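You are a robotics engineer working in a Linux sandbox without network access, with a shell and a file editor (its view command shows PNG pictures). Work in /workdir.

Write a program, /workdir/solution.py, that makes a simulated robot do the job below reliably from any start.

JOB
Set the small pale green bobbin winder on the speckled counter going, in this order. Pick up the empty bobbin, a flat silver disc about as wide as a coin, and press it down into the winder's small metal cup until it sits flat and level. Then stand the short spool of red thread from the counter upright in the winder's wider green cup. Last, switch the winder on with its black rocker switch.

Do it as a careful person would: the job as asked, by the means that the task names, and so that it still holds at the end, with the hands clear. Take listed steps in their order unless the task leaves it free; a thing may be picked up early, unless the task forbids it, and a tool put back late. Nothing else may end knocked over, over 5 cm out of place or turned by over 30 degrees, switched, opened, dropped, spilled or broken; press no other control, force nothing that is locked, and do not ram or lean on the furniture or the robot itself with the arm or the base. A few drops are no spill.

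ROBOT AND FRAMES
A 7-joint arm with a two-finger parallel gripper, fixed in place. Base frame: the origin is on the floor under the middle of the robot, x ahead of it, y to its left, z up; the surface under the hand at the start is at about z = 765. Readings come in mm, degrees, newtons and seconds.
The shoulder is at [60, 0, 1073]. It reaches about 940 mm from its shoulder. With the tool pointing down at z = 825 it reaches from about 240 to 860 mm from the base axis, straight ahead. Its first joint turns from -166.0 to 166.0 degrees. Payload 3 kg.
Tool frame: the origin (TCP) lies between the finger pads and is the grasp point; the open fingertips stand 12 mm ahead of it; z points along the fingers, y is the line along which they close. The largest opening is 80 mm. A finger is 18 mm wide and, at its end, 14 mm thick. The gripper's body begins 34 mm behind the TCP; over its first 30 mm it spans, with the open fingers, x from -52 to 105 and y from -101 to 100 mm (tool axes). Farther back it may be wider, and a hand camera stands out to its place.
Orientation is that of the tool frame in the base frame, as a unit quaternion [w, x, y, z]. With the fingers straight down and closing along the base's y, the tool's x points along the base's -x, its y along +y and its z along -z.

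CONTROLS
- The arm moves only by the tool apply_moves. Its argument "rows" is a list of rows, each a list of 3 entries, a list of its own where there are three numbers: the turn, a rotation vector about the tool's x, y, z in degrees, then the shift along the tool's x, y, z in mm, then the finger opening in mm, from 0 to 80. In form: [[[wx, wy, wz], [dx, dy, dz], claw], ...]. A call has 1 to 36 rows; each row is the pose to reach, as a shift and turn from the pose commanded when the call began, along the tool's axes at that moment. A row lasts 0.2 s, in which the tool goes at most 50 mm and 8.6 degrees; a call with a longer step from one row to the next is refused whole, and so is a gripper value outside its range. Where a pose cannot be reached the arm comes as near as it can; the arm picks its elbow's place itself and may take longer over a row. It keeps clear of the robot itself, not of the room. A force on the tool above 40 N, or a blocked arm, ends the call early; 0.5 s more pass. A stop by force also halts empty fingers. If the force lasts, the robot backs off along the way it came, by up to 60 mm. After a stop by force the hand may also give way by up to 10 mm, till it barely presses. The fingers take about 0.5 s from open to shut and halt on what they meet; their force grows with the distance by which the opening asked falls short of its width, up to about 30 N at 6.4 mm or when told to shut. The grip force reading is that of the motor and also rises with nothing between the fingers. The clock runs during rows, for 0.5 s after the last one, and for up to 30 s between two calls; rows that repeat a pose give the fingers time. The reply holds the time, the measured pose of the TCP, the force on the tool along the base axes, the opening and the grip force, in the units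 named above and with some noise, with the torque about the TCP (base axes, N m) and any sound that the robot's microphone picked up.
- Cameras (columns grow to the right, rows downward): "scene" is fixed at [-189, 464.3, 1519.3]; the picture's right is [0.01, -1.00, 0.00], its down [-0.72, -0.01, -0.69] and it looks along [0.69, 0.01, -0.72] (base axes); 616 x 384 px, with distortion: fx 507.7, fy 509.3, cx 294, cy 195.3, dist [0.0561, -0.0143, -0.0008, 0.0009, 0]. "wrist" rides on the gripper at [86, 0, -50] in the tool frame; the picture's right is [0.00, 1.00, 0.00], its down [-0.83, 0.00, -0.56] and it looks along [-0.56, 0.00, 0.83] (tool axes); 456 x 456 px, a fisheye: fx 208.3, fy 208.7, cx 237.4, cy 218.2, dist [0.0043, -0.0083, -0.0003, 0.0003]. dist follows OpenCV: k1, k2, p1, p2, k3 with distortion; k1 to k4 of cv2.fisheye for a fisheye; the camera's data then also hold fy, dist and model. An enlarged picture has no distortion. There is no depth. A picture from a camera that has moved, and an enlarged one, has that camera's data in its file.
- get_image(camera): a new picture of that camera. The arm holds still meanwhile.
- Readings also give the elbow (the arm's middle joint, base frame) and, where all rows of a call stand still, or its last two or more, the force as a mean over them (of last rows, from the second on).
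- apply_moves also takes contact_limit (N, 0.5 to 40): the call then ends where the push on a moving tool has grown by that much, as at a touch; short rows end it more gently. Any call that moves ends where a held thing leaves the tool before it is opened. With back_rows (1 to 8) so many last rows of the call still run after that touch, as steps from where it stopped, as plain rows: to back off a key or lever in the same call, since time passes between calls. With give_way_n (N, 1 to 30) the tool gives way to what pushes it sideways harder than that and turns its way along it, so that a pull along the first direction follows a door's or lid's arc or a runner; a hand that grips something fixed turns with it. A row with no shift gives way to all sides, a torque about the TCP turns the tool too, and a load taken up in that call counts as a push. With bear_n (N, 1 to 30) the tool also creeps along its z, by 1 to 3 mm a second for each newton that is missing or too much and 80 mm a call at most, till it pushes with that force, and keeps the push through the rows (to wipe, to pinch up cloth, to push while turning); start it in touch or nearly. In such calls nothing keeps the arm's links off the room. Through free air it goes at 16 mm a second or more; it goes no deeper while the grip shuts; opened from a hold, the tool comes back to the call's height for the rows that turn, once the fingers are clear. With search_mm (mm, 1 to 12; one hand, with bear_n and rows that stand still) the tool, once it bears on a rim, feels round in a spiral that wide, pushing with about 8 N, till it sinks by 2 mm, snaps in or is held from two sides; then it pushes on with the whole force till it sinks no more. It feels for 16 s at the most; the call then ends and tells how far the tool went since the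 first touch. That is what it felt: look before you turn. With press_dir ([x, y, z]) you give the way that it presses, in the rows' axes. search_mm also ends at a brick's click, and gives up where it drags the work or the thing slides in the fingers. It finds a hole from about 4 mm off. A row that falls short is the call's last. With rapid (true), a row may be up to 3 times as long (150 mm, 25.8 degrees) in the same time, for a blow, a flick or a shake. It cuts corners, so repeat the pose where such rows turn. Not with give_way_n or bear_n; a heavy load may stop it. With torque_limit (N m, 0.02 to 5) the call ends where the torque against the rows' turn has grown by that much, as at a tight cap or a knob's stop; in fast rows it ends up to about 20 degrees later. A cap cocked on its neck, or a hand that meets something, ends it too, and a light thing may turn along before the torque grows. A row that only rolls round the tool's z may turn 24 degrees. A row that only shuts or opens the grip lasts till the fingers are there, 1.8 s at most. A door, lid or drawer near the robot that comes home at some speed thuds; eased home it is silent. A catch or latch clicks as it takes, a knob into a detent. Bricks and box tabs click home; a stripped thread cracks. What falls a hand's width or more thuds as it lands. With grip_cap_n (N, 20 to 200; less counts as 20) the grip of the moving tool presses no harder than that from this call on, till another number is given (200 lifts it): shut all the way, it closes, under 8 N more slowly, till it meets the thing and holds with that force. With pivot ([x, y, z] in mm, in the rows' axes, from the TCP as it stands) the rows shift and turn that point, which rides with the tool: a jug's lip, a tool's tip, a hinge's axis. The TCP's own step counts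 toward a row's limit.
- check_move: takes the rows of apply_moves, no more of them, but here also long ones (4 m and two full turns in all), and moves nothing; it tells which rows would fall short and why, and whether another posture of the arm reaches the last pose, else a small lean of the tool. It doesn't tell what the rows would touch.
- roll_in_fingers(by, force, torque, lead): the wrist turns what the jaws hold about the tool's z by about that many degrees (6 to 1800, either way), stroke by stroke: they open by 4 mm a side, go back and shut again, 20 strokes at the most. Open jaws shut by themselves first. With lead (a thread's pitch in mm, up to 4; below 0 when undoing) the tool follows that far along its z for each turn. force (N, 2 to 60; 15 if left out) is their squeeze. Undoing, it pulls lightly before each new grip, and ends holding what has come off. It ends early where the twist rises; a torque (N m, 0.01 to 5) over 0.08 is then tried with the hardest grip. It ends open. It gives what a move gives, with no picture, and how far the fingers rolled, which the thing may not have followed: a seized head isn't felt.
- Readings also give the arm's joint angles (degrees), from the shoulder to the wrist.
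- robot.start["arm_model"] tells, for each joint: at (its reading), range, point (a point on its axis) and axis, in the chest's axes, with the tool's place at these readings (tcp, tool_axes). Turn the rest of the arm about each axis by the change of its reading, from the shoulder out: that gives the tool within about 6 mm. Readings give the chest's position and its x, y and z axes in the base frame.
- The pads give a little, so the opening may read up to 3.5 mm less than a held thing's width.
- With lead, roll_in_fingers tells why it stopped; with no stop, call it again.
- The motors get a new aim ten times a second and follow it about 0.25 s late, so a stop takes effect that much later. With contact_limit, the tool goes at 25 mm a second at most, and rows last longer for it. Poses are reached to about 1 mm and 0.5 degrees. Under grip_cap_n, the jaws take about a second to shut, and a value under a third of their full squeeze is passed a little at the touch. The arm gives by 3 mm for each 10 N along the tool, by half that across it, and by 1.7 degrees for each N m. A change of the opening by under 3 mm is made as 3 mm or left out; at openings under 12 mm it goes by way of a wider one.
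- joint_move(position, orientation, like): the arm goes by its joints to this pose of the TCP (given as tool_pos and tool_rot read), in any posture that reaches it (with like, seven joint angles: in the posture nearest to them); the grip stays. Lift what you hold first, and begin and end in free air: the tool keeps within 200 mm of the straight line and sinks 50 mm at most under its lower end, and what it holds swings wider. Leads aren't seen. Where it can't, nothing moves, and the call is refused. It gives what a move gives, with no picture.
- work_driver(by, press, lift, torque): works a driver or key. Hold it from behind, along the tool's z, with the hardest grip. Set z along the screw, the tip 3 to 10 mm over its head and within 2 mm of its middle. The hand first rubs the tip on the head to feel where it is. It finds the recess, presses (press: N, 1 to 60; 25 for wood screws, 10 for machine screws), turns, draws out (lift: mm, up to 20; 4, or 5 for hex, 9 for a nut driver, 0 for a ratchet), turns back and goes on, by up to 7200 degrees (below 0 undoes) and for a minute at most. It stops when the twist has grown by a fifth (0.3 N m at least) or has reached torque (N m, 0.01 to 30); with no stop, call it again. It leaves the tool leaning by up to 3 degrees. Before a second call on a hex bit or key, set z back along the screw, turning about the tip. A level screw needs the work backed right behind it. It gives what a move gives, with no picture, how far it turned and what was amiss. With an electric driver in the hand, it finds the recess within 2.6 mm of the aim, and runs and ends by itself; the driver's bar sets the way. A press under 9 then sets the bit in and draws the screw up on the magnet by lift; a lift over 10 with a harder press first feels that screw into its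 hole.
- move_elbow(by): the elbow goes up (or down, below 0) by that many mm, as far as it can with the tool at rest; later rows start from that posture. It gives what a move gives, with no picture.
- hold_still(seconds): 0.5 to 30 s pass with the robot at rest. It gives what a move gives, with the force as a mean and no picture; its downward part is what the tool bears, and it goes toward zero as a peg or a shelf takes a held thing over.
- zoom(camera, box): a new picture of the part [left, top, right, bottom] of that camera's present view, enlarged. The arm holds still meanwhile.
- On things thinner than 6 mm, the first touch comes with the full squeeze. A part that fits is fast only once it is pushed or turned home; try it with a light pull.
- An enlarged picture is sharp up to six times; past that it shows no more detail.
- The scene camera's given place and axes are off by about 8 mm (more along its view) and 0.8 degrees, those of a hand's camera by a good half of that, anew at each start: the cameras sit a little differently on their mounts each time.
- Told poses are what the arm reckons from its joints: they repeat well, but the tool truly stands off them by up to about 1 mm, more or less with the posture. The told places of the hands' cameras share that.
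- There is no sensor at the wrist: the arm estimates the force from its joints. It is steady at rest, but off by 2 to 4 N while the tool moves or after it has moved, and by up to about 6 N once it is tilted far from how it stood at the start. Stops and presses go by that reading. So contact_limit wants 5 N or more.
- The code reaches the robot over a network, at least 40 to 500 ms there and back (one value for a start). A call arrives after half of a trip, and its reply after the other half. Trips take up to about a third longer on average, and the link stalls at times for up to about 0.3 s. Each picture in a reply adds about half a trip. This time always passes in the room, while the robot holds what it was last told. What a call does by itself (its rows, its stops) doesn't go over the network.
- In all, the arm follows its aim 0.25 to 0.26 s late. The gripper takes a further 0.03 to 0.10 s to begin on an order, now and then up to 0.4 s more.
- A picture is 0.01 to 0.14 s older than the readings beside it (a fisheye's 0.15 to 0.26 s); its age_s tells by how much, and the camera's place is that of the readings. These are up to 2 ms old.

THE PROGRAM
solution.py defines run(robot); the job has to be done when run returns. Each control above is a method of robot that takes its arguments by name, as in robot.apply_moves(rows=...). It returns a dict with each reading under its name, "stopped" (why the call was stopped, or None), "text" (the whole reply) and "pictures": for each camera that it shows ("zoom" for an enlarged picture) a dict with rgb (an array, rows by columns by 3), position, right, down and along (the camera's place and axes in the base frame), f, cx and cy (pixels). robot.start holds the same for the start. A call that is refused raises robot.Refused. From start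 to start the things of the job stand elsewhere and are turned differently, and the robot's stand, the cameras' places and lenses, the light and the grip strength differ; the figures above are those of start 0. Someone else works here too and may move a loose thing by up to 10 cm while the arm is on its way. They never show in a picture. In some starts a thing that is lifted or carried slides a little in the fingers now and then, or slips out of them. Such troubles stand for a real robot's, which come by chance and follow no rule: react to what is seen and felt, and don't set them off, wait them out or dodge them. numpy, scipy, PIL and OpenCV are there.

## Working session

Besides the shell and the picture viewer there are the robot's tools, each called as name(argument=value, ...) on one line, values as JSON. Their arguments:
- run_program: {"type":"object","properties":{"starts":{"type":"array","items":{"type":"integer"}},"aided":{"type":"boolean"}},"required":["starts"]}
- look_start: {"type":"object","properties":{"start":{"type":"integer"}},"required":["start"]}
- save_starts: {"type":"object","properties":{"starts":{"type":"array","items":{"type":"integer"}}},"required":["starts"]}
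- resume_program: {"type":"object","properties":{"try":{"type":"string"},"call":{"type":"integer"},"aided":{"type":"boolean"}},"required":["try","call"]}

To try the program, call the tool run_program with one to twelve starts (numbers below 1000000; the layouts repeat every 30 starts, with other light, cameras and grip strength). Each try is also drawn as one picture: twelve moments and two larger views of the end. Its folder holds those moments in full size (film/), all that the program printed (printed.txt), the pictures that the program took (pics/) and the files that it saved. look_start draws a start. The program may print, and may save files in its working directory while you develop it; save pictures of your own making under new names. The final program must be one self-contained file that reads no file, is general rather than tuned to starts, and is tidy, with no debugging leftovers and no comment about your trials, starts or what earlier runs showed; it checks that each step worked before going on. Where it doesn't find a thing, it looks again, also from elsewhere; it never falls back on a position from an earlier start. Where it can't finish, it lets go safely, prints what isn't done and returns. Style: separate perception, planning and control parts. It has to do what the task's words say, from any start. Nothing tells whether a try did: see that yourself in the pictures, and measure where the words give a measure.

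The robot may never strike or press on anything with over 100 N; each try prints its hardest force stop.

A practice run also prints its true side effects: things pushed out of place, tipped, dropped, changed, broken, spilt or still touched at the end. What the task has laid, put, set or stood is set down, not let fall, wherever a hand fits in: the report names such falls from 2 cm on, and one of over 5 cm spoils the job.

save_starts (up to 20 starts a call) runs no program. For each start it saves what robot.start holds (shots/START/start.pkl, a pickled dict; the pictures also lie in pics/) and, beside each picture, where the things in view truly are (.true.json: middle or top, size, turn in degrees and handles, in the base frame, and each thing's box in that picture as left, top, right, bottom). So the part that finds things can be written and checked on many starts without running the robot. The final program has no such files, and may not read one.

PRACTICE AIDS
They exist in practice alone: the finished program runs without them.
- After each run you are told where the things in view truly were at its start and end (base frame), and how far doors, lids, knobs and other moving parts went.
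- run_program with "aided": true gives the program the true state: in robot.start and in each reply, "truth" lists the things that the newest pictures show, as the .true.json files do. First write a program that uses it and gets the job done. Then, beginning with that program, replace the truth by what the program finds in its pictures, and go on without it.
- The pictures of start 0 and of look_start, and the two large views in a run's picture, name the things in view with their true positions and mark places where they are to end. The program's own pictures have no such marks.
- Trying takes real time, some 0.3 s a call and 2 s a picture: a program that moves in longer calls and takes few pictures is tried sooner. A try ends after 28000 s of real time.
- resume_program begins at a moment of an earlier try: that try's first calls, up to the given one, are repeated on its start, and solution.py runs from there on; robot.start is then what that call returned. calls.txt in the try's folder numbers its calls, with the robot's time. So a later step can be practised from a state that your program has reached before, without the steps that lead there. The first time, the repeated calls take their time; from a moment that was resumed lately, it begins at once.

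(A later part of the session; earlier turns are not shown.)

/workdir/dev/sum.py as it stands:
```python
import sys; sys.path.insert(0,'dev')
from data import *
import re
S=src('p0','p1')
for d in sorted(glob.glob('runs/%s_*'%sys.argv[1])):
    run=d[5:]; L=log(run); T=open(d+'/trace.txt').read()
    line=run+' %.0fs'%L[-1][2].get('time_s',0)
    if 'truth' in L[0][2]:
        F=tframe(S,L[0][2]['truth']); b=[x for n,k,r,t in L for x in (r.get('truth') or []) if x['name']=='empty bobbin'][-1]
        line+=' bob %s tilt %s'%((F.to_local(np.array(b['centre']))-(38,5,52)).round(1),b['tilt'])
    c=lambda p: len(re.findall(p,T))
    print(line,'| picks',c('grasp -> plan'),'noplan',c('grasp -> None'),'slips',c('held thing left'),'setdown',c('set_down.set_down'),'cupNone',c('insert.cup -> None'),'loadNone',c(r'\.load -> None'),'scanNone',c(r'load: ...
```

run_program(starts=[133,134,135,136,137,138,139,140], aided=true)

```text
start 133: the program ran to its end; ended at 87 s after 75 calls; force stops 0; side effects: none; picture: runs/036_start133/film.png
truly, at the start (base frame, mm): empty bobbin middle [45.0, 608.0, 771.0], turned 79.0 degrees; bobbin winder bobbin seat top [483.0, 670.0, 811.0], turned -45.0 degrees; thread spool middle [93.0, 544.0, 786.0], turned -37.0 degrees; bobbin winder spool holder top [435.0, 725.0, 808.0], turned -45.0 degrees; bobbin winder power switch middle [435.0, 675.0, 813.0], turned to -7.0 degrees (shut -7.0, open 7.0); thread spool middle [325.0, 467.0, 786.0], turned 45.0 degrees; sewing machine handwheel middle [271.0, 733.0, 985.0], turned to 0.0 degrees (shut 0.0, open 360.0); sewing machine stitch dial middle [167.0, 739.0, 915.0], turned to 0.0 degrees (shut 0.0, open 70.0)
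truly, at the end (base frame, mm): empty bobbin middle [482.0, 670.0, 817.0], turned 117.0 degrees; bobbin winder bobbin seat top [483.0, 670.0, 811.0], turned -58.0 degrees; thread spool middle [436.0, 726.0, 829.0], turned 12.0 degrees; bobbin winder spool holder top [435.0, 725.0, 808.0], turned -45.0 degrees; bobbin winder power switch middle [435.0, 675.0, 813.0], turned to 7.0 degrees (shut -7.0, open 7.0); thread spool middle [325.0, 467.0, 786.0], turned 45.0 degrees; sewing machine handwheel middle [271.0, 733.0, 985.0], turned to 0.0 degrees (shut 0.0, open 360.0); sewing machine power switch middle [265.0, 739.0, 805.0], turned to -7.0 degrees (shut -7.0, open 7.0); bobbin winder spindle cup middle [483.0, 670.0, 811.0], turned to 2867.4 degrees (shut 0.0, open 360.0); bobbin winder middle [453.0, 693.0, 794.0], turned -45.0 degrees; sewing machine stitch dial middle [167.0, 739.0, 915.0], turned to 0.0 degrees (shut 0.0, open 70.0); laminator reverse button middle [562.0, 498.0, 858.0], slid to -0.0 (shut 0.0, open 3.0); thread spool middle [191.0, 827.0, 1071.0], turned 45.0 degrees; card in a laminating pouch middle [530.0, 276.0, 795.0], turned -45.0 degrees; sewing machine middle [129.0, 893.0, 915.0], turned -45.0 degrees; laminator middle [651.0, 396.0, 810.0], turned -45.0 degrees
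truly, parts that move: bobbin winder power switch turns from -7 (shut) to 7 (open) degrees: -7 at the start, -7 to 7 on the way, 7 at the end; sewing machine handwheel turns from 0 (shut) to 360 (open) degrees: 0 at the start, 0 to 0 on the way, 0 at the end; sewing machine stitch dial turns from 0 (shut) to 70 (open) degrees: 0 at the start, 0 to 0 on the way, 0 at the end; laminator reverse button slides from 0 (shut) to 3 (open) mm: -0 at the start, -0 to -0 on the way, -0 at the end; sewing machine power switch turns from -7 (shut) to 7 (open) degrees: -7 at the start, -7 to -7 on the way, -7 at the end; bobbin winder spindle cup turns from 0 (shut) to 360 (open) degrees: 0 at the start, -0.8 to 2867.4 on the way, 2867.4 at the end; sewing machine bobbin door turns from 0 (shut) to 92 (open) degrees: 0 at the start, 0 to 0 on the way, 0 at the end; sewing machine start button slides from 0 (shut) to 3 (open) mm: -0 at the start, -0 to -0 on the way, -0 at the end
Done: the bobbin and the spool are in their cups and the winder runs.

start 134: the program ran to its end; ended at 89 s after 83 calls; force stops 0; side effects: none; picture: runs/036_start134/film.png
truly, at the start (base frame, mm): empty bobbin middle [325.0, 339.0, 771.0], turned 151.0 degrees; bobbin winder bobbin seat top [448.0, 634.0, 811.0], turned -45.0 degrees; thread spool middle [181.0, 423.0, 786.0], turned -111.0 degrees; bobbin winder spool holder top [400.0, 689.0, 808.0], turned -45.0 degrees; bobbin winder power switch middle [400.0, 640.0, 813.0], turned to -7.0 degrees (shut -7.0, open 7.0); sewing machine stitch dial middle [131.0, 704.0, 915.0], turned to 0.0 degrees (shut 0.0, open 70.0); thread spool middle [156.0, 792.0, 1071.0], turned 45.0 degrees; sewing machine handwheel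 middle [236.0, 698.0, 985.0], turned to 0.0 degrees (shut 0.0, open 360.0); leather bookmark middle [-106.0, 700.0, 766.0], turned -45.0 degrees; leather bookmark middle [-145.0, 739.0, 766.0], turned -45.0 degrees
truly, at the end (base frame, mm): empty bobbin middle [448.0, 634.0, 817.0], turned -32.0 degrees; bobbin winder bobbin seat top [448.0, 634.0, 811.0], turned 77.0 degrees; thread spool middle [400.0, 690.0, 829.0], turned -60.0 degrees; bobbin winder spool holder top [400.0, 689.0, 808.0], turned -45.0 degrees; bobbin winder power switch middle [399.0, 640.0, 813.0], turned to 7.0 degrees (shut -7.0, open 7.0); thread spool middle [290.0, 431.0, 786.0], turned 45.0 degrees; sewing machine handwheel middle [236.0, 698.0, 985.0], turned to 0.0 degrees (shut 0.0, open 360.0); sewing machine power switch middle [230.0, 704.0, 805.0], turned to -7.0 degrees (shut -7.0, open 7.0); bobbin winder spindle cup middle [448.0, 634.0, 811.0], turned to 3002.0 degrees (shut 0.0, open 360.0); bobbin winder middle [417.0, 658.0, 794.0], turned -45.0 degrees; laminator reverse button middle [527.0, 463.0, 858.0], slid to -0.0 (shut 0.0, open 3.0); thread spool middle [156.0, 792.0, 1071.0], turned 45.0 degrees; card in a laminating pouch middle [495.0, 240.0, 795.0], turned -45.0 degrees; sewing machine middle [94.0, 857.0, 915.0], turned -45.0 degrees; laminator middle [615.0, 360.0, 810.0], turned -45.0 degrees; bobbin winder cord middle [566.0, 761.0, 796.0]
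truly, parts that move: bobbin winder power switch turns from -7 (shut) to 7 (open) degrees: -7 at the start, -7 to 7 on the way, 7 at the end; sewing machine stitch dial turns from 0 (shut) to 70 (open) degrees: 0 at the start, 0 to 0 on the way, 0 at the end; sewing machine handwheel turns from 0 (shut) to 360 (open) degrees: 0 at the start, 0 to 0 on the way, 0 at the end; laminator reverse button slides from 0 (shut) to 3 (open) mm: -0 at the start, -0 to -0 on the way, -0 at the end; bobbin winder spindle cup turns from 0 (shut) to 360 (open) degrees: 0 at the start, -2.7 to 3002 on the way, 3002 at the end; sewing machine power switch turns from -7 (shut) to 7 (open) degrees: -7 at the start, -7 to -7 on the way, -7 at the end
Done: the bobbin and the spool are in their cups and the winder runs.

start 135: the program ran to its end; ended at 143 s after 87 calls; force stops 0; side effects: none; picture: runs/036_start135/film.png
truly, at the start (base frame, mm): empty bobbin middle [324.0, 345.0, 771.0], turned -31.0 degrees; bobbin winder bobbin seat top [448.0, 634.0, 811.0], turned -45.0 degrees; thread spool middle [264.0, 267.0, 786.0], turned 118.0 degrees; bobbin winder spool holder top [400.0, 689.0, 808.0], turned -45.0 degrees; bobbin winder power switch middle [400.0, 640.0, 813.0], turned to -7.0 degrees (shut -7.0, open 7.0); thread spool middle [290.0, 431.0, 786.0], turned 45.0 degrees; sewing machine handwheel middle [236.0, 698.0, 985.0], turned to 0.0 degrees (shut 0.0, open 360.0); sewing machine stitch dial middle [131.0, 704.0, 915.0], turned to 0.0 degrees (shut 0.0, open 70.0); thread spool middle [156.0, 792.0, 1071.0], turned 45.0 degrees
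truly, at the end (base frame, mm): empty bobbin middle [447.0, 633.0, 817.0], turned -90.0 degrees; bobbin winder bobbin seat top [448.0, 634.0, 811.0], turned 145.0 degrees; thread spool middle [401.0, 690.0, 829.0], turned -146.0 degrees; bobbin winder spool holder top [400.0, 689.0, 808.0], turned -45.0 degrees; bobbin winder power switch middle [399.0, 640.0, 813.0], turned to 7.0 degrees (shut -7.0, open 7.0); thread spool middle [290.0, 431.0, 786.0], turned 45.0 degrees; sewing machine handwheel middle [236.0, 698.0, 985.0], turned to 0.0 degrees (shut 0.0, open 360.0); sewing machine power switch middle [230.0, 704.0, 805.0], turned to -7.0 degrees (shut -7.0, open 7.0); bobbin winder spindle cup middle [448.0, 634.0, 811.0], turned to 4150.5 degrees (shut 0.0, open 360.0); bobbin winder middle [417.0, 658.0, 794.0], turned -45.0 degrees; sewing machine stitch dial middle [131.0, 704.0, 915.0], turned to 0.0 degrees (shut 0.0, open 70.0); laminator reverse button middle [527.0, 463.0, 858.0], slid to -0.0 (shut 0.0, open 3.0); thread spool middle [156.0, 792.0, 1071.0], turned 45.0 degrees; card in a laminating pouch middle [495.0, 240.0, 795.0], turned -45.0 degrees; sewing machine middle [94.0, 857.0, 915.0], turned -45.0 degrees; laminator middle [615.0, 360.0, 810.0], turned -45.0 degrees
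truly, parts that move: bobbin winder power switch turns from -7 (shut) to 7 (open) degrees: -7 at the start, -7 to 7 on the way, 7 at the end; sewing machine handwheel turns from 0 (shut) to 360 (open) degrees: 0 at the start, 0 to 0 on the way, 0 at the end; sewing machine stitch dial turns from 0 (shut) to 70 (open) degrees: 0 at the start, 0 to 0 on the way, 0 at the end; laminator reverse button slides from 0 (shut) to 3 (open) mm: -0 at the start, -0 to -0 on the way, -0 at the end; bobbin winder spindle cup turns from 0 (shut) to 360 (open) degrees: 0 at the start, -1.1 to 4150.5 on the way, 4150.5 at the end; sewing machine power switch turns from -7 (shut) to 7 (open) degrees: -7 at the start, -7 to -7 on the way, -7 at the end
Done: the bobbin and the spool are in their cups and the winder runs.

start 136: the program ran to its end; ended at 90 s after 77 calls; force stops 0; side effects: none; picture: runs/036_start136/film.png
truly, at the start (base frame, mm): empty bobbin middle [292.0, 276.0, 771.0], turned 113.0 degrees; bobbin winder bobbin seat top [448.0, 634.0, 811.0], turned -45.0 degrees; thread spool middle [470.0, 515.0, 786.0], turned 17.0 degrees; bobbin winder spool holder top [400.0, 689.0, 808.0], turned -45.0 degrees; bobbin winder power switch middle [400.0, 640.0, 813.0], turned to -7.0 degrees (shut -7.0, open 7.0); card in a laminating pouch middle [495.0, 240.0, 795.0], turned -45.0 degrees; laminator reverse button middle [527.0, 463.0, 858.0], slid to -0.0 (shut 0.0, open 3.0); laminator middle [615.0, 361.0, 810.0], turned -45.0 degrees; white buttons drawer middle [802.0, 514.0, 1162.0], slid to 0.0 (shut 0.0, open 101.0); thread spool middle [290.0, 431.0, 786.0], turned 45.0 degrees; teal buttons drawer middle [802.0, 514.0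, 1220.0], slid to 0.0 (shut 0.0, open 101.0); grey buttons drawer middle [872.0, 445.0, 1162.0], slid to 0.0 (shut 0.0, open 101.0); red buttons drawer middle [802.0, 514.0, 1278.0], slid to 0.0 (shut 0.0, open 101.0)
truly, at the end (base frame, mm): empty bobbin middle [448.0, 635.0, 817.0], turned -81.0 degrees; bobbin winder bobbin seat top [448.0, 634.0, 811.0], turned 23.0 degrees; thread spool middle [399.0, 690.0, 829.0], turned 118.0 degrees; bobbin winder spool holder top [400.0, 689.0, 808.0], turned -45.0 degrees; bobbin winder power switch middle [399.0, 640.0, 813.0], turned to 7.0 degrees (shut -7.0, open 7.0); thread spool middle [290.0, 431.0, 786.0], turned 45.0 degrees; sewing machine handwheel middle [236.0, 698.0, 985.0], turned to 0.0 degrees (shut 0.0, open 360.0); sewing machine power switch middle [230.0, 704.0, 805.0], turned to -7.0 degrees (shut -7.0, open 7.0); bobbin winder spindle cup middle [448.0, 634.0, 811.0], turned to 2947.7 degrees (shut 0.0, open 360.0); bobbin winder middle [417.0, 658.0, 794.0], turned -45.0 degrees; laminator reverse button middle [527.0, 463.0, 858.0], slid to -0.0 (shut 0.0, open 3.0); thread spool middle [156.0, 792.0, 1071.0], turned 45.0 degrees; card in a laminating pouch middle [495.0, 240.0, 795.0], turned -45.0 degrees; sewing machine middle [94.0, 857.0, 915.0], turned -45.0 degrees; laminator middle [615.0, 361.0, 810.0], turned -45.0 degrees; bobbin winder cord middle [566.0, 761.0, 796.0]
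truly, parts that move: bobbin winder power switch turns from -7 (shut) to 7 (open) degrees: -7 at the start, -7 to 7 on the way, 7 at the end; laminator reverse button slides from 0 (shut) to 3 (open) mm: -0 at the start, -0 to -0 on the way, -0 at the end; white buttons drawer slides from 0 (shut) to 101 (open) mm: 0 at the start, 0 to 0 on the way, 0 at the end; teal buttons drawer slides from 0 (shut) to 101 (open) mm: 0 at the start, 0 to 0 on the way, 0 at the end; grey buttons drawer slides from 0 (shut) to 101 (open) mm: 0 at the start, 0 to 0 on the way, 0 at the end; red buttons drawer slides from 0 (shut) to 101 (open) mm: 0 at the start, 0 to 0 on the way, 0 at the end; sewing machine handwheel turns from 0 (shut) to 360 (open) degrees: 0 at the start, 0 to 0 on the way, 0 at the end; sewing machine power switch turns from -7 (shut) to 7 (open) degrees: -7 at the start, -7 to -7 on the way, -7 at the end
Done: the bobbin and the spool are in their cups and the winder runs.

start 137: the program ran to its end; ended at 134 s after 99 calls; force stops 0; side effects: none; picture: runs/036_start137/film.png
truly, at the start (base frame, mm): empty bobbin middle [37.0, 549.0, 771.0], turned 177.0 degrees; bobbin winder bobbin seat top [448.0, 634.0, 811.0], turned -45.0 degrees; thread spool middle [195.0, 623.0, 786.0], turned 123.0 degrees; bobbin winder spool holder top [400.0, 689.0, 808.0], turned -45.0 degrees; bobbin winder power switch middle [400.0, 640.0, 813.0], turned to -7.0 degrees (shut -7.0, open 7.0); sewing machine handwheel middle [236.0, 698.0, 985.0], turned to 0.0 degrees (shut 0.0, open 360.0); sewing machine stitch dial middle [131.0, 704.0, 915.0], turned to 0.0 degrees (shut 0.0, open 70.0); thread spool middle [156.0, 792.0,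 1071.0], turned 45.0 degrees
truly, at the end (base frame, mm): empty bobbin middle [446.0, 636.0, 817.0], turned 19.0 degrees; bobbin winder bobbin seat top [448.0, 634.0, 811.0], turned 129.0 degrees; thread spool middle [400.0, 690.0, 829.0], turned 73.0 degrees; bobbin winder spool holder top [400.0, 689.0, 808.0], turned -45.0 degrees; bobbin winder power switch middle [400.0, 640.0, 813.0], turned to 7.0 degrees (shut -7.0, open 7.0); thread spool middle [290.0, 431.0, 786.0], turned 45.0 degrees; sewing machine handwheel middle [236.0, 698.0, 985.0], turned to 0.0 degrees (shut 0.0, open 360.0); sewing machine power switch middle [230.0, 704.0, 805.0], turned to -7.0 degrees (shut -7.0, open 7.0); bobbin winder spindle cup middle [448.0, 634.0, 811.0], turned to 3054.2 degrees (shut 0.0, open 360.0); bobbin winder middle [417.0, 658.0, 794.0], turned -45.0 degrees; sewing machine stitch dial middle [131.0, 704.0, 915.0], turned to 0.0 degrees (shut 0.0, open 70.0); laminator reverse button middle [527.0, 463.0, 858.0], slid to -0.0 (shut 0.0, open 3.0); thread spool middle [156.0, 792.0, 1071.0], turned 45.0 degrees; card in a laminating pouch middle [495.0, 240.0, 795.0], turned -45.0 degrees; sewing machine middle [94.0, 857.0, 915.0], turned -45.0 degrees; laminator middle [615.0, 360.0, 810.0], turned -45.0 degrees
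truly, parts that move: bobbin winder power switch turns from -7 (shut) to 7 (open) degrees: -7 at the start, -7 to 7 on the way, 7 at the end; sewing machine handwheel turns from 0 (shut) to 360 (open) degrees: 0 at the start, 0 to 0 on the way, 0 at the end; sewing machine stitch dial turns from 0 (shut) to 70 (open) degrees: 0 at the start, 0 to 0 on the way, 0 at the end; sewing machine power switch turns from -7 (shut) to 7 (open) degrees: -7 at the start, -7 to -7 on the way, -7 at the end; bobbin winder spindle cup turns from 0 (shut) to 360 (open) degrees: 0 at the start, 0 to 3054.2 on the way, 3054.2 at the end; laminator reverse button slides from 0 (shut) to 3 (open) mm: -0 at the start, -0 to -0 on the way, -0 at the end; sewing machine bobbin door turns from 0 (shut) to 92 (open) degrees: 0 at the start, 0 to 0 on the way, 0 at the end; sewing machine start button slides from 0 (shut) to 3 (open) mm: -0 at the start, -0 to -0 on the way, -0 at the end
Done: the bobbin and the spool are in their cups and the winder runs.

start 138: the program ran to its end; ended at 181 s after 138 calls; force stops 0; side effects: none; picture: runs/036_start138/film.png
truly, at the start (base frame, mm): empty bobbin middle [411.0, 530.0, 771.0], turned 102.0 degrees; bobbin winder bobbin seat top [412.0, 670.0, 811.0], turned -45.0 degrees; thread spool middle [91.0, 439.0, 786.0], turned -51.0 degrees; bobbin winder spool holder top [364.0, 725.0, 808.0], turned -45.0 degrees; bobbin winder power switch middle [364.0, 675.0, 813.0], turned to -7.0 degrees (shut -7.0, open 7.0); card in a laminating pouch middle [460.0, 276.0, 795.0], turned -45.0 degrees; laminator reverse button middle [492.0, 498.0, 858.0], slid to -0.0 (shut 0.0, open 3.0)
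truly, at the end (base frame, mm): empty bobbin middle [413.0, 670.0, 817.0], turned -151.0 degrees; bobbin winder bobbin seat top [412.0, 670.0, 811.0], turned -78.0 degrees; thread spool middle [364.0, 725.0, 829.0], turned -56.0 degrees; bobbin winder spool holder top [364.0, 725.0, 808.0], turned -45.0 degrees; bobbin winder power switch middle [364.0, 675.0, 813.0], turned to 7.0 degrees (shut -7.0, open 7.0); thread spool middle [255.0, 467.0, 786.0], turned 45.0 degrees; sewing machine handwheel middle [201.0, 733.0, 985.0], turned to 0.0 degrees (shut 0.0, open 360.0); sewing machine power switch middle [195.0, 739.0, 805.0], turned to -7.0 degrees (shut -7.0, open 7.0); bobbin winder spindle cup middle [412.0, 670.0, 811.0], turned to 3207.1 degrees (shut 0.0, open 360.0); bobbin winder middle [382.0, 693.0, 794.0], turned -45.0 degrees; sewing machine stitch dial middle [96.0, 739.0, 915.0], turned to 0.0 degrees (shut 0.0, open 70.0); laminator reverse button middle [492.0, 498.0, 858.0], slid to -0.0 (shut 0.0, open 3.0); thread spool middle [120.0, 827.0, 1071.0], turned 45.0 degrees; card in a laminating pouch middle [460.0, 276.0, 795.0], turned -45.0 degrees; sewing machine middle [59.0, 893.0, 915.0], turned -45.0 degrees; laminator middle [580.0, 396.0, 810.0], turned -45.0 degrees
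truly, parts that move: bobbin winder power switch turns from -7 (shut) to 7 (open) degrees: -7 at the start, -7 to 7 on the way, 7 at the end; laminator reverse button slides from 0 (shut) to 3 (open) mm: -0 at the start, -0 to -0 on the way, -0 at the end; sewing machine handwheel turns from 0 (shut) to 360 (open) degrees: 0 at the start, 0 to 0 on the way, 0 at the end; sewing machine power switch turns from -7 (shut) to 7 (open) degrees: -7 at the start, -7 to -7 on the way, -7 at the end; bobbin winder spindle cup turns from 0 (shut) to 360 (open) degrees: 0 at the start, 0 to 3207.1 on the way, 3207.1 at the end; sewing machine stitch dial turns from 0 (shut) to 70 (open) degrees: 0 at the start, 0 to 0 on the way, 0 at the end
Done: the bobbin and the spool are in their cups and the winder runs.

start 139: the program ran to its end; ended at 121 s after 91 calls; force stops 0; side effects: none; picture: runs/036_start139/film.png
truly, at the start (base frame, mm): empty bobbin middle [279.0, 603.0, 771.0], turned -166.0 degrees; bobbin winder bobbin seat top [483.0, 670.0, 811.0], turned -45.0 degrees; thread spool middle [388.0, 479.0, 786.0], turned -11.0 degrees; bobbin winder spool holder top [435.0, 725.0, 808.0], turned -45.0 degrees; bobbin winder power switch middle [435.0, 675.0, 813.0], turned to -7.0 degrees (shut -7.0, open 7.0); card in a laminating pouch middle [530.0, 276.0, 795.0], turned -45.0 degrees; laminator reverse button middle [562.0, 498.0, 858.0], slid to -0.0 (shut 0.0, open 3.0); thread spool middle [325.0, 467.0, 786.0], turned 45.0 degrees
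truly, at the end (base frame, mm): empty bobbin middle [483.0, 669.0, 817.0], turned 9.0 degrees; bobbin winder bobbin seat top [483.0, 670.0, 811.0], turned 170.0 degrees; thread spool middle [436.0, 724.0, 829.0], turned -149.0 degrees; bobbin winder spool holder top [435.0, 725.0, 808.0], turned -45.0 degrees; bobbin winder power switch middle [435.0, 675.0, 813.0], turned to 7.0 degrees (shut -7.0, open 7.0); thread spool middle [325.0, 467.0, 786.0], turned 45.0 degrees; sewing machine handwheel middle [271.0, 733.0, 985.0], turned to 0.0 degrees (shut 0.0, open 360.0); sewing machine power switch middle [265.0, 739.0, 805.0], turned to -7.0 degrees (shut -7.0, open 7.0); bobbin winder spindle cup middle [483.0, 670.0, 811.0], turned to 3455.2 degrees (shut 0.0, open 360.0); bobbin winder middle [453.0, 693.0, 794.0], turned -45.0 degrees; sewing machine stitch dial middle [167.0, 739.0, 915.0], turned to 0.0 degrees (shut 0.0, open 70.0); laminator reverse button middle [562.0, 498.0, 858.0], slid to -0.0 (shut 0.0, open 3.0); thread spool middle [191.0, 827.0, 1071.0], turned 45.0 degrees; card in a laminating pouch middle [530.0, 276.0, 795.0], turned -45.0 degrees; sewing machine middle [129.0, 893.0, 915.0], turned -45.0 degrees; laminator middle [651.0, 396.0, 810.0], turned -45.0 degrees
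truly, parts that move: bobbin winder power switch turns from -7 (shut) to 7 (open) degrees: -7 at the start, -7 to 7 on the way, 7 at the end; laminator reverse button slides from 0 (shut) to 3 (open) mm: -0 at the start, -0 to -0 on the way, -0 at the end; sewing machine handwheel turns from 0 (shut) to 360 (open) degrees: 0 at the start, 0 to 0 on the way, 0 at the end; sewing machine stitch dial turns from 0 (shut) to 70 (open) degrees: 0 at the start, 0 to 0 on the way, 0 at the end; sewing machine power switch turns from -7 (shut) to 7 (open) degrees: -7 at the start, -7 to -7 on the way, -7 at the end; bobbin winder spindle cup turns from 0 (shut) to 360 (open) degrees: 0 at the start, 0 to 3455.2 on the way, 3455.2 at the end
Done: the bobbin and the spool are in their cups and the winder runs.

start 140: the program ran to its end; ended at 143 s after 84 calls; force stops 0; side effects: none; picture: runs/036_start140/film.png
truly, at the start (base frame, mm): empty bobbin middle [267.0, 675.0, 771.0], turned 41.0 degrees; bobbin winder bobbin seat top [412.0, 670.0, 811.0], turned -45.0 degrees; thread spool middle [316.0, 631.0, 786.0], turned 105.0 degrees; bobbin winder spool holder top [364.0, 725.0, 808.0], turned -45.0 degrees; bobbin winder power switch middle [364.0, 675.0, 813.0], turned to -7.0 degrees (shut -7.0, open 7.0); card in a laminating pouch middle [460.0, 276.0, 795.0], turned -45.0 degrees; laminator reverse button middle [492.0, 498.0, 858.0], slid to -0.0 (shut 0.0, open 3.0); laminator middle [580.0, 396.0, 810.0], turned -45.0 degrees; thread spool middle [255.0, 467.0, 786.0], turned 45.0 degrees
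truly, at the end (base frame, mm): empty bobbin middle [412.0, 669.0, 817.0], turned -2.0 degrees; bobbin winder bobbin seat top [412.0, 670.0, 811.0], turned 45.0 degrees; thread spool middle [364.0, 725.0, 829.0], turned 133.0 degrees; bobbin winder spool holder top [364.0, 725.0, 808.0], turned -45.0 degrees; bobbin winder power switch middle [364.0, 675.0, 813.0], turned to 7.0 degrees (shut -7.0, open 7.0); thread spool middle [255.0, 467.0, 786.0], turned 45.0 degrees; sewing machine handwheel middle [201.0, 733.0, 985.0], turned to 0.0 degrees (shut 0.0, open 360.0); sewing machine power switch middle [195.0, 739.0, 805.0], turned to -7.0 degrees (shut -7.0, open 7.0); bobbin winder spindle cup middle [412.0, 670.0, 811.0], turned to 4049.6 degrees (shut 0.0, open 360.0); bobbin winder middle [382.0, 693.0, 794.0], turned -45.0 degrees; sewing machine stitch dial middle [96.0, 739.0, 915.0], turned to 0.0 degrees (shut 0.0, open 70.0); laminator reverse button middle [492.0, 498.0, 858.0], slid to -0.0 (shut 0.0, open 3.0); thread spool middle [120.0, 827.0, 1071.0], turned 45.0 degrees; card in a laminating pouch middle [460.0, 276.0, 795.0], turned -45.0 degrees; sewing machine middle [59.0, 893.0, 915.0], turned -45.0 degrees; laminator middle [580.0, 396.0, 810.0], turned -45.0 degrees
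truly, parts that move: bobbin winder power switch turns from -7 (shut) to 7 (open) degrees: -7 at the start, -7 to 7 on the way, 7 at the end; laminator reverse button slides from 0 (shut) to 3 (open) mm: -0 at the start, -0 to -0 on the way, -0 at the end; sewing machine handwheel turns from 0 (shut) to 360 (open) degrees: 0 at the start, 0 to 0 on the way, 0 at the end; sewing machine stitch dial turns from 0 (shut) to 70 (open) degrees: 0 at the start, 0 to 0 on the way, 0 at the end; sewing machine power switch turns from -7 (shut) to 7 (open) degrees: -7 at the start, -7 to -7 on the way, -7 at the end; bobbin winder spindle cup turns from 0 (shut) to 360 (open) degrees: 0 at the start, 0 to 4049.6 on the way, 4049.6 at the end
Done: the bobbin and the spool are in their cups and the winder runs.
```

```bash
cd /workdir && python dev/sum.py 036
```

```text
036_start133 0s bob [-0.7  0.7  0. ] tilt 0 | picks 2 noplan 0 slips 0 setdown 0 cupNone 0 loadNone 0 scanNone 0 short 0 elbow 0 tilts ['2'] dz ['0.6', '0.1', '2.1'] 
036_start134 0s bob [-0.  0.  0.] tilt 0 | picks 3 noplan 0 slips 0 setdown 0 cupNone 0 loadNone 0 scanNone 0 short 0 elbow 0 tilts ['2'] dz ['0.3', '-1.2', '2.3'] 
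036_start135 0s bob [ 0.7 -0.7  0. ] tilt 0 | picks 3 noplan 0 slips 1 setdown 0 cupNone 0 loadNone 0 scanNone 0 short 0 elbow 0 tilts ['4'] dz ['-1.5', '-0.7', '1.9'] 
036_start136 0s bob [-0.   1.4  0. ] tilt 0 | picks 2 noplan 0 slips 0 setdown 0 cupNone 0 loadNone 0 scanNone 0 short 0 elbow 0 tilts ['2'] dz ['-0.7', '-0.1', '1.6'] 
036_start137 0s bob [-0.7  2.1  0. ] tilt 0 | picks 3 noplan 0 slips 0 setdown 1 cupNone 0 loadNone 0 scanNone 0 short 0 elbow 0 tilts ['3'] dz ['-0.1', '-1.3', '-0.3', '2.3'] 
036_start138 0s bob [1.4 0.  0. ] tilt 0 | picks 6 noplan 0 slips 1 setdown 2 cupNone 0 loadNone 0 scanNone 0 short 0 elbow 0 tilts ['18', '4'] dz ['-1.6', '-0.6', '-0.1', '-0.3', '0.3', '2.9'] 
036_start139 0s bob [0.7 0.7 0. ] tilt 0 | picks 3 noplan 0 slips 0 setdown 0 cupNone 0 loadNone 0 scanNone 0 short 0 elbow 0 tilts ['4'] dz ['0.2', '0.2', '2.7'] 
036_start140 0s bob [ 0.7 -0.7  0. ] tilt 0 | picks 3 noplan 0 slips 0 setdown 0 cupNone 0 loadNone 0 scanNone 0 short 0 elbow 1 tilts ['1'] dz ['0.6', '-0.1', '2.0'] 
```

```bash
cd /workdir && ls && cat build.sh && wc -l src/*.py && ls runs | tail -5
```

```text
build.sh
dev
m0.png
m1.png
m2.png
m3.png
m4.png
old
pics
runs
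shots
solution.py
src
start0
tab.py
tab2.py
v.png
#!/bin/sh
cd /workdir; cat src/p*.py > solution.py; [ "$1" = final ] || cat dev/trace.py "$@" >> solution.py; python -c "import ast;ast.parse(open('solution.py').read())" && wc -l solution.py
   19 src/p0_head.py
  100 src/p1_geometry.py
   81 src/p1b_things.py
   89 src/p2a_view.py
  131 src/p2b_find.py
  241 src/p2c_spool.py
  148 src/p2d_eyes.py
  201 src/p3_planning.py
  233 src/p3b_planner.py
  117 src/p4_control.py
  324 src/p5_task.py
 1684 total
036_start136
036_start137
036_start138
036_start139
036_start140
```

```bash
cd /workdir && cat src/p0_head.py src/p1_geometry.py src/p1b_things.py src/p2a_view.py
```

```text
"""Load the bobbin winder and switch it on: bobbin into the metal cup, red spool into the green cup, rocker to "I".

Parts: geometry, perception (pictures -> places), planning (places -> hand poses and routes),
control (poses -> robot calls) and the job itself.  Lengths are in mm, angles in degrees.
"""
import heapq
import itertools
from dataclasses import dataclass, replace
from functools import cached_property

import cv2
import numpy as np
from scipy.optimize import least_squares, minimize
from scipy.spatial.transform import Rotation

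UP = np.array([0.0, 0.0, 1.0])
COUNTER_Z = 765.0
FINGERTIP = 12.0


# ======================================================================================================
# Geometry
# ======================================================================================================

def unit(v):
    return v / np.linalg.norm(v, axis=-1, keepdims=True)


def wrap(angle):
    return (angle + 180.0) % 360.0 - 180.0


def heading(v):
    return float(np.degrees(np.arctan2(v[1], v[0])))


def level(yaw):
    """The horizontal unit vector with that heading."""
    return np.array([np.cos(np.radians(yaw)), np.sin(np.radians(yaw)), 0.0])


def turn(rotvec):
    return cv2.Rodrigues(np.radians(np.asarray(rotvec, float)))[0]


def at_height(p, z):
    return np.array([p[0], p[1], z], float)


def apart(p, q):
    """Horizontal distance."""
    return float(np.hypot(p[0] - q[0], p[1] - q[1]))


class Frame:
    """An upright frame whose origin lies on the counter."""

    def __init__(self, origin, yaw=0.0):
        self.origin, self.yaw, self.axes = at_height(origin, COUNTER_Z), yaw, turn(UP * yaw)

    def to_base(self, local):
        return self.origin + np.asarray(local, float) @ self.axes.T

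    def to_local(self, points):
        return (points - self.origin) @ self.axes


@dataclass(frozen=True, eq=False)
class Pose:
    """A hand pose with the fingers closing horizontally.

    yaw is the heading of the tool's x (the camera's side), not wrapped, so that it follows the last joint.
    pitch leans the fingers from straight down; above zero it lifts the camera's side.
    """
    p: np.ndarray
    yaw: float
    pitch: float = 0.0

    @property
    def axes(self):
        x = level(self.yaw)
        return np.column_stack([x, np.cross(-UP, x), -UP]) @ turn([0.0, self.pitch, 0.0])

    def shifted(self, by):
        return replace(self, p=self.p + by)

    def towards(self, other, part):
        return Pose(self.p + part * (other.p - self.p), self.yaw + part * (other.yaw - self.yaw),
                    self.pitch + part * (other.pitch - self.pitch))

    def steps_to(self, other, shift, angle):
        """Poses from here (left out) to the other pose, at most that shift and angle apart."""
        swing = np.hypot(other.yaw - self.yaw, other.pitch - self.pitch)
        count = max(1, int(np.ceil(max(np.linalg.norm(other.p - self.p) / shift, swing / angle))))
        return [self.towards(other, k / count) for k in range(1, count + 1)]


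def steps_through(poses, shift, angle):
    return [step for a, b in zip(poses, poses[1:]) for step in a.steps_to(b, shift, angle)]



def circles(centres, axes, rings, count):
    """Points on rings, given as (height along the axis, radius), round each centre: (..., ring, point, 3)."""
    across = unit(np.cross(axes, (0.81, 0.53, -0.25)))
    angles = np.linspace(0, 2 * np.pi, count, endpoint=False)
    local = np.array([np.column_stack([r * np.cos(angles), r * np.sin(angles), np.full(count, z)]) for z, r in rings])
    frames = np.stack([across, np.cross(axes, across), axes], axis=-2)
    return centres[..., None, None, :] + local @ frames[..., None, :, :]


def lattice(*ticks):
    """All combinations of the ticks, one in each row."""
    return np.stack(np.meshgrid(*ticks, indexing="ij"), axis=-1).reshape(-1, len(ticks)).astype(float)


def around(reach, step):
    count = int(round(reach / step))
    return np.arange(-count, count + 1) * step


# ======================================================================================================
# The things of the job
# ======================================================================================================

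@dataclass(frozen=True, eq=False)
class Cup:
    """A holder on the winder, in the winder's frame (x to its right, y to its back, z from the counter)."""
    x: float
    y: float
    floor: float
    rim: float
    inner: float
    outer: float

    def at(self, z):
        return np.array([self.x, self.y, z])


@dataclass(frozen=True, eq=False)
class Kind:
    """A round thing: its size, the cup it belongs in, and how much of its foot the fingertips leave free."""
    name: str
    radius: float
    height: float
    cup: Cup = None
    free_foot: float = 0.0

    @property
    def opening(self):
        """How wide the fingers open to let it go."""
        return 2 * self.radius + 14.0

    @property
    def safe_lean(self):
        """From this lean it still settles on its foot when it is let go."""
        return float(np.degrees(np.arctan2(2 * self.radius, self.height))) - 10.0


@dataclass(frozen=True, eq=False)
class Thing:
    """A round thing somewhere; its axis runs from its foot to its top."""
    kind: Kind
    centre: np.ndarray
    axis: np.ndarray

    @property
    def foot(self):
        return self.centre - self.axis * self.kind.height / 2

    @property
    def tilt(self):
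        return float(np.degrees(np.arccos(np.clip(self.axis[2], -1, 1))))

    @property
    def lowest(self):
        return float(self.surface()[:, 2].min())

    def lean(self, yaw):
        """How far its foot is swung toward that heading, in the sense of a hand's pitch."""
        return float(np.degrees(np.arctan2(-self.axis @ level(yaw), self.axis[2])))

    def surface(self):
        half, radius = self.kind.height / 2, self.kind.radius
        return circles(self.centre, self.axis, [(z, radius) for z in (-half, 0, half)], 12).reshape(-1, 3)

    def seen_from(self, pose):
        return replace(self, centre=(self.centre - pose.p) @ pose.axes, axis=self.axis @ pose.axes)

    def carried_by(self, pose):
        return replace(self, centre=pose.p + pose.axes @ self.centre, axis=pose.axes @ self.axis)


METAL_CUP = Cup(38.0, 5.0, floor=46.0, rim=50.0, inner=12.5, outer=14.0)
GREEN_CUP = Cup(-35.0, 10.0, floor=43.0, rim=58.0, inner=16.0, outer=19.0)
BOBBIN = Kind("bobbin", 10.3, 11.7, METAL_CUP, free_foot=5.2)
SPOOL = Kind("red spool", 14.0, 42.0, GREEN_CUP, free_foot=16.6)
TEAL_SPOOL = Kind("teal spool", 14.0, 42.0)
WINDER_HALF, WINDER_TOP = np.array([65.0, 45.0]), 43.0
ROCKER_ON_END, LAMP = np.array([0.0, -33.0, 52.0]), np.array([40.0, -45.0, 24.0])


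# ======================================================================================================
# Perception: cameras
# ======================================================================================================

class View:
    """One picture with its camera's geometry.

    mount corrects the camera's given place: three shifts and three turns in its own axes. cast is its tint of grey.
    """

    def __init__(self, picture, mount=(0.0,) * 6, cast=(0.0, 0.0)):
        axes = Rotation.from_matrix(np.column_stack([picture[k] for k in ("right", "down", "along")])).as_matrix()
        self.rgb, self.cast = picture["rgb"], cast
        self.eye, self.axes = picture["position"] + axes @ mount[:3], axes @ turn(mount[3:])
        self.focal = np.array([picture["f"], picture.get("fy", picture["f"])])
        self.middle = np.array([picture["cx"], picture["cy"]])
        self.size = np.array(self.rgb.shape[1::-1])
        self.fisheye = picture.get("model") == "fisheye"
        self.lens = np.asarray(picture.get("dist", (0.0, 0.0)))[:4 if self.fisheye else 2]

    def stretch(self, radius):
        return np.polyval([*self.lens[::-1], 1.0], radius ** 2)

    def project(self, points):
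        local = (points - self.eye) @ self.axes
        off = np.hypot(local[..., 0], local[..., 1]) + 1e-9
        radius = np.arctan2(off, local[..., 2])
        if not self.fisheye:
            radius = np.tan(np.minimum(radius, 1.05))
        return local[..., :2] * (radius * self.stretch(radius) / off)[..., None] * self.focal + self.middle

    def rays(self, pixels):
        flat = (np.asarray(pixels, float) - self.middle) / self.focal
        radius = seen = np.linalg.norm(flat, axis=-1, keepdims=True) + 1e-9
        for _ in range(4):
            radius = seen / self.stretch(radius)
        angle = radius if self.fisheye else np.arctan(radius)
        return np.concatenate([flat * np.sin(angle) / seen, np.cos(angle)], axis=-1) @ self.axes.T

    def on_level(self, pixels, z):
        rays = self.rays(pixels)
        return self.eye + rays * ((z - self.eye[2]) / np.minimum(rays[..., 2:], -1e-3))

    def scale(self, point):
        """Pixels for each mm at that point."""
        return self.focal[0] / np.linalg.norm(point - self.eye)

    def shows(self, points, border=0.0):
        pixels = self.project(points)
        inside = np.all((pixels >= border) & (pixels <= self.size - 1 - border), axis=-1)
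        return inside & (np.linalg.norm(pixels - self.middle, axis=-1) < 222 - border) if self.fisheye else inside

    def sample(self, image, points):
        """The values of an image that matches this picture, where the points appear."""
        pixels = self.project(points).astype(np.float32)
        rows = pixels.reshape(-1, pixels.shape[-2], 2)
        values = np.concatenate([cv2.remap(image, rows[k:k + 30000], None, cv2.INTER_LINEAR)
                                 for k in range(0, len(rows), 30000)])
        return values.reshape(pixels.shape[:-1] + image.shape[2:])

    @cached_property
    def tint(self):
        """Red and blue against green on a log scale, with the camera's cast taken out."""
        logs = np.log(cv2.GaussianBlur(self.rgb.astype(np.float32), (0, 0), 0.7) + 4.0)
        return logs[..., ::2] - logs[..., 1:2] - np.float32(self.cast)

    def grey(self):
        """The tint of the picture's grey and white things."""
        brightest = self.rgb.max(axis=2)
        return np.median(self.tint[(brightest > 60) & (brightest < 245) & (abs(self.tint).max(axis=2) < 0.25)], axis=0)

    def likeness(self, colour):
        """From 0 to 1, how much each pixel has the colour, given as (tint, tolerance of the hue)."""
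        tint, tolerance = np.float32(colour[0]), colour[1]
        along, across = self.tint @ tint / (tint @ tint), self.tint @ (tint[::-1] * (1, -1)) / (tint @ tint)
        pure = np.clip(3.0 - 2.0 * abs(across) / (tolerance * np.maximum(along, 0.3)), 0, 1)
        return (np.clip((along - 0.3) / 0.3, 0, 1) * pure * (self.rgb.max(axis=2) > 22)).astype(np.float32)

    def blobs(self, colour, z):
        """Patches of the colour as (middle, area in mm2), as if they lay level at that height; the largest first."""
        count, _, stats, middles = cv2.connectedComponentsWithStats(np.uint8(self.likeness(colour) > 0.5))
        found = []
        for pixels, middle in zip(stats[1:, cv2.CC_STAT_AREA], middles[1:]):
            if pixels >= 4 and self.rays(middle)[2] < -0.25:
                point, right, down = self.on_level(middle + np.array([(0, 0), (1, 0), (0, 1)]), z)
                found.append((point, pixels * abs(np.cross(right - point, down - point)[2])))
        return sorted(found, key=lambda blob: -blob[1])
```

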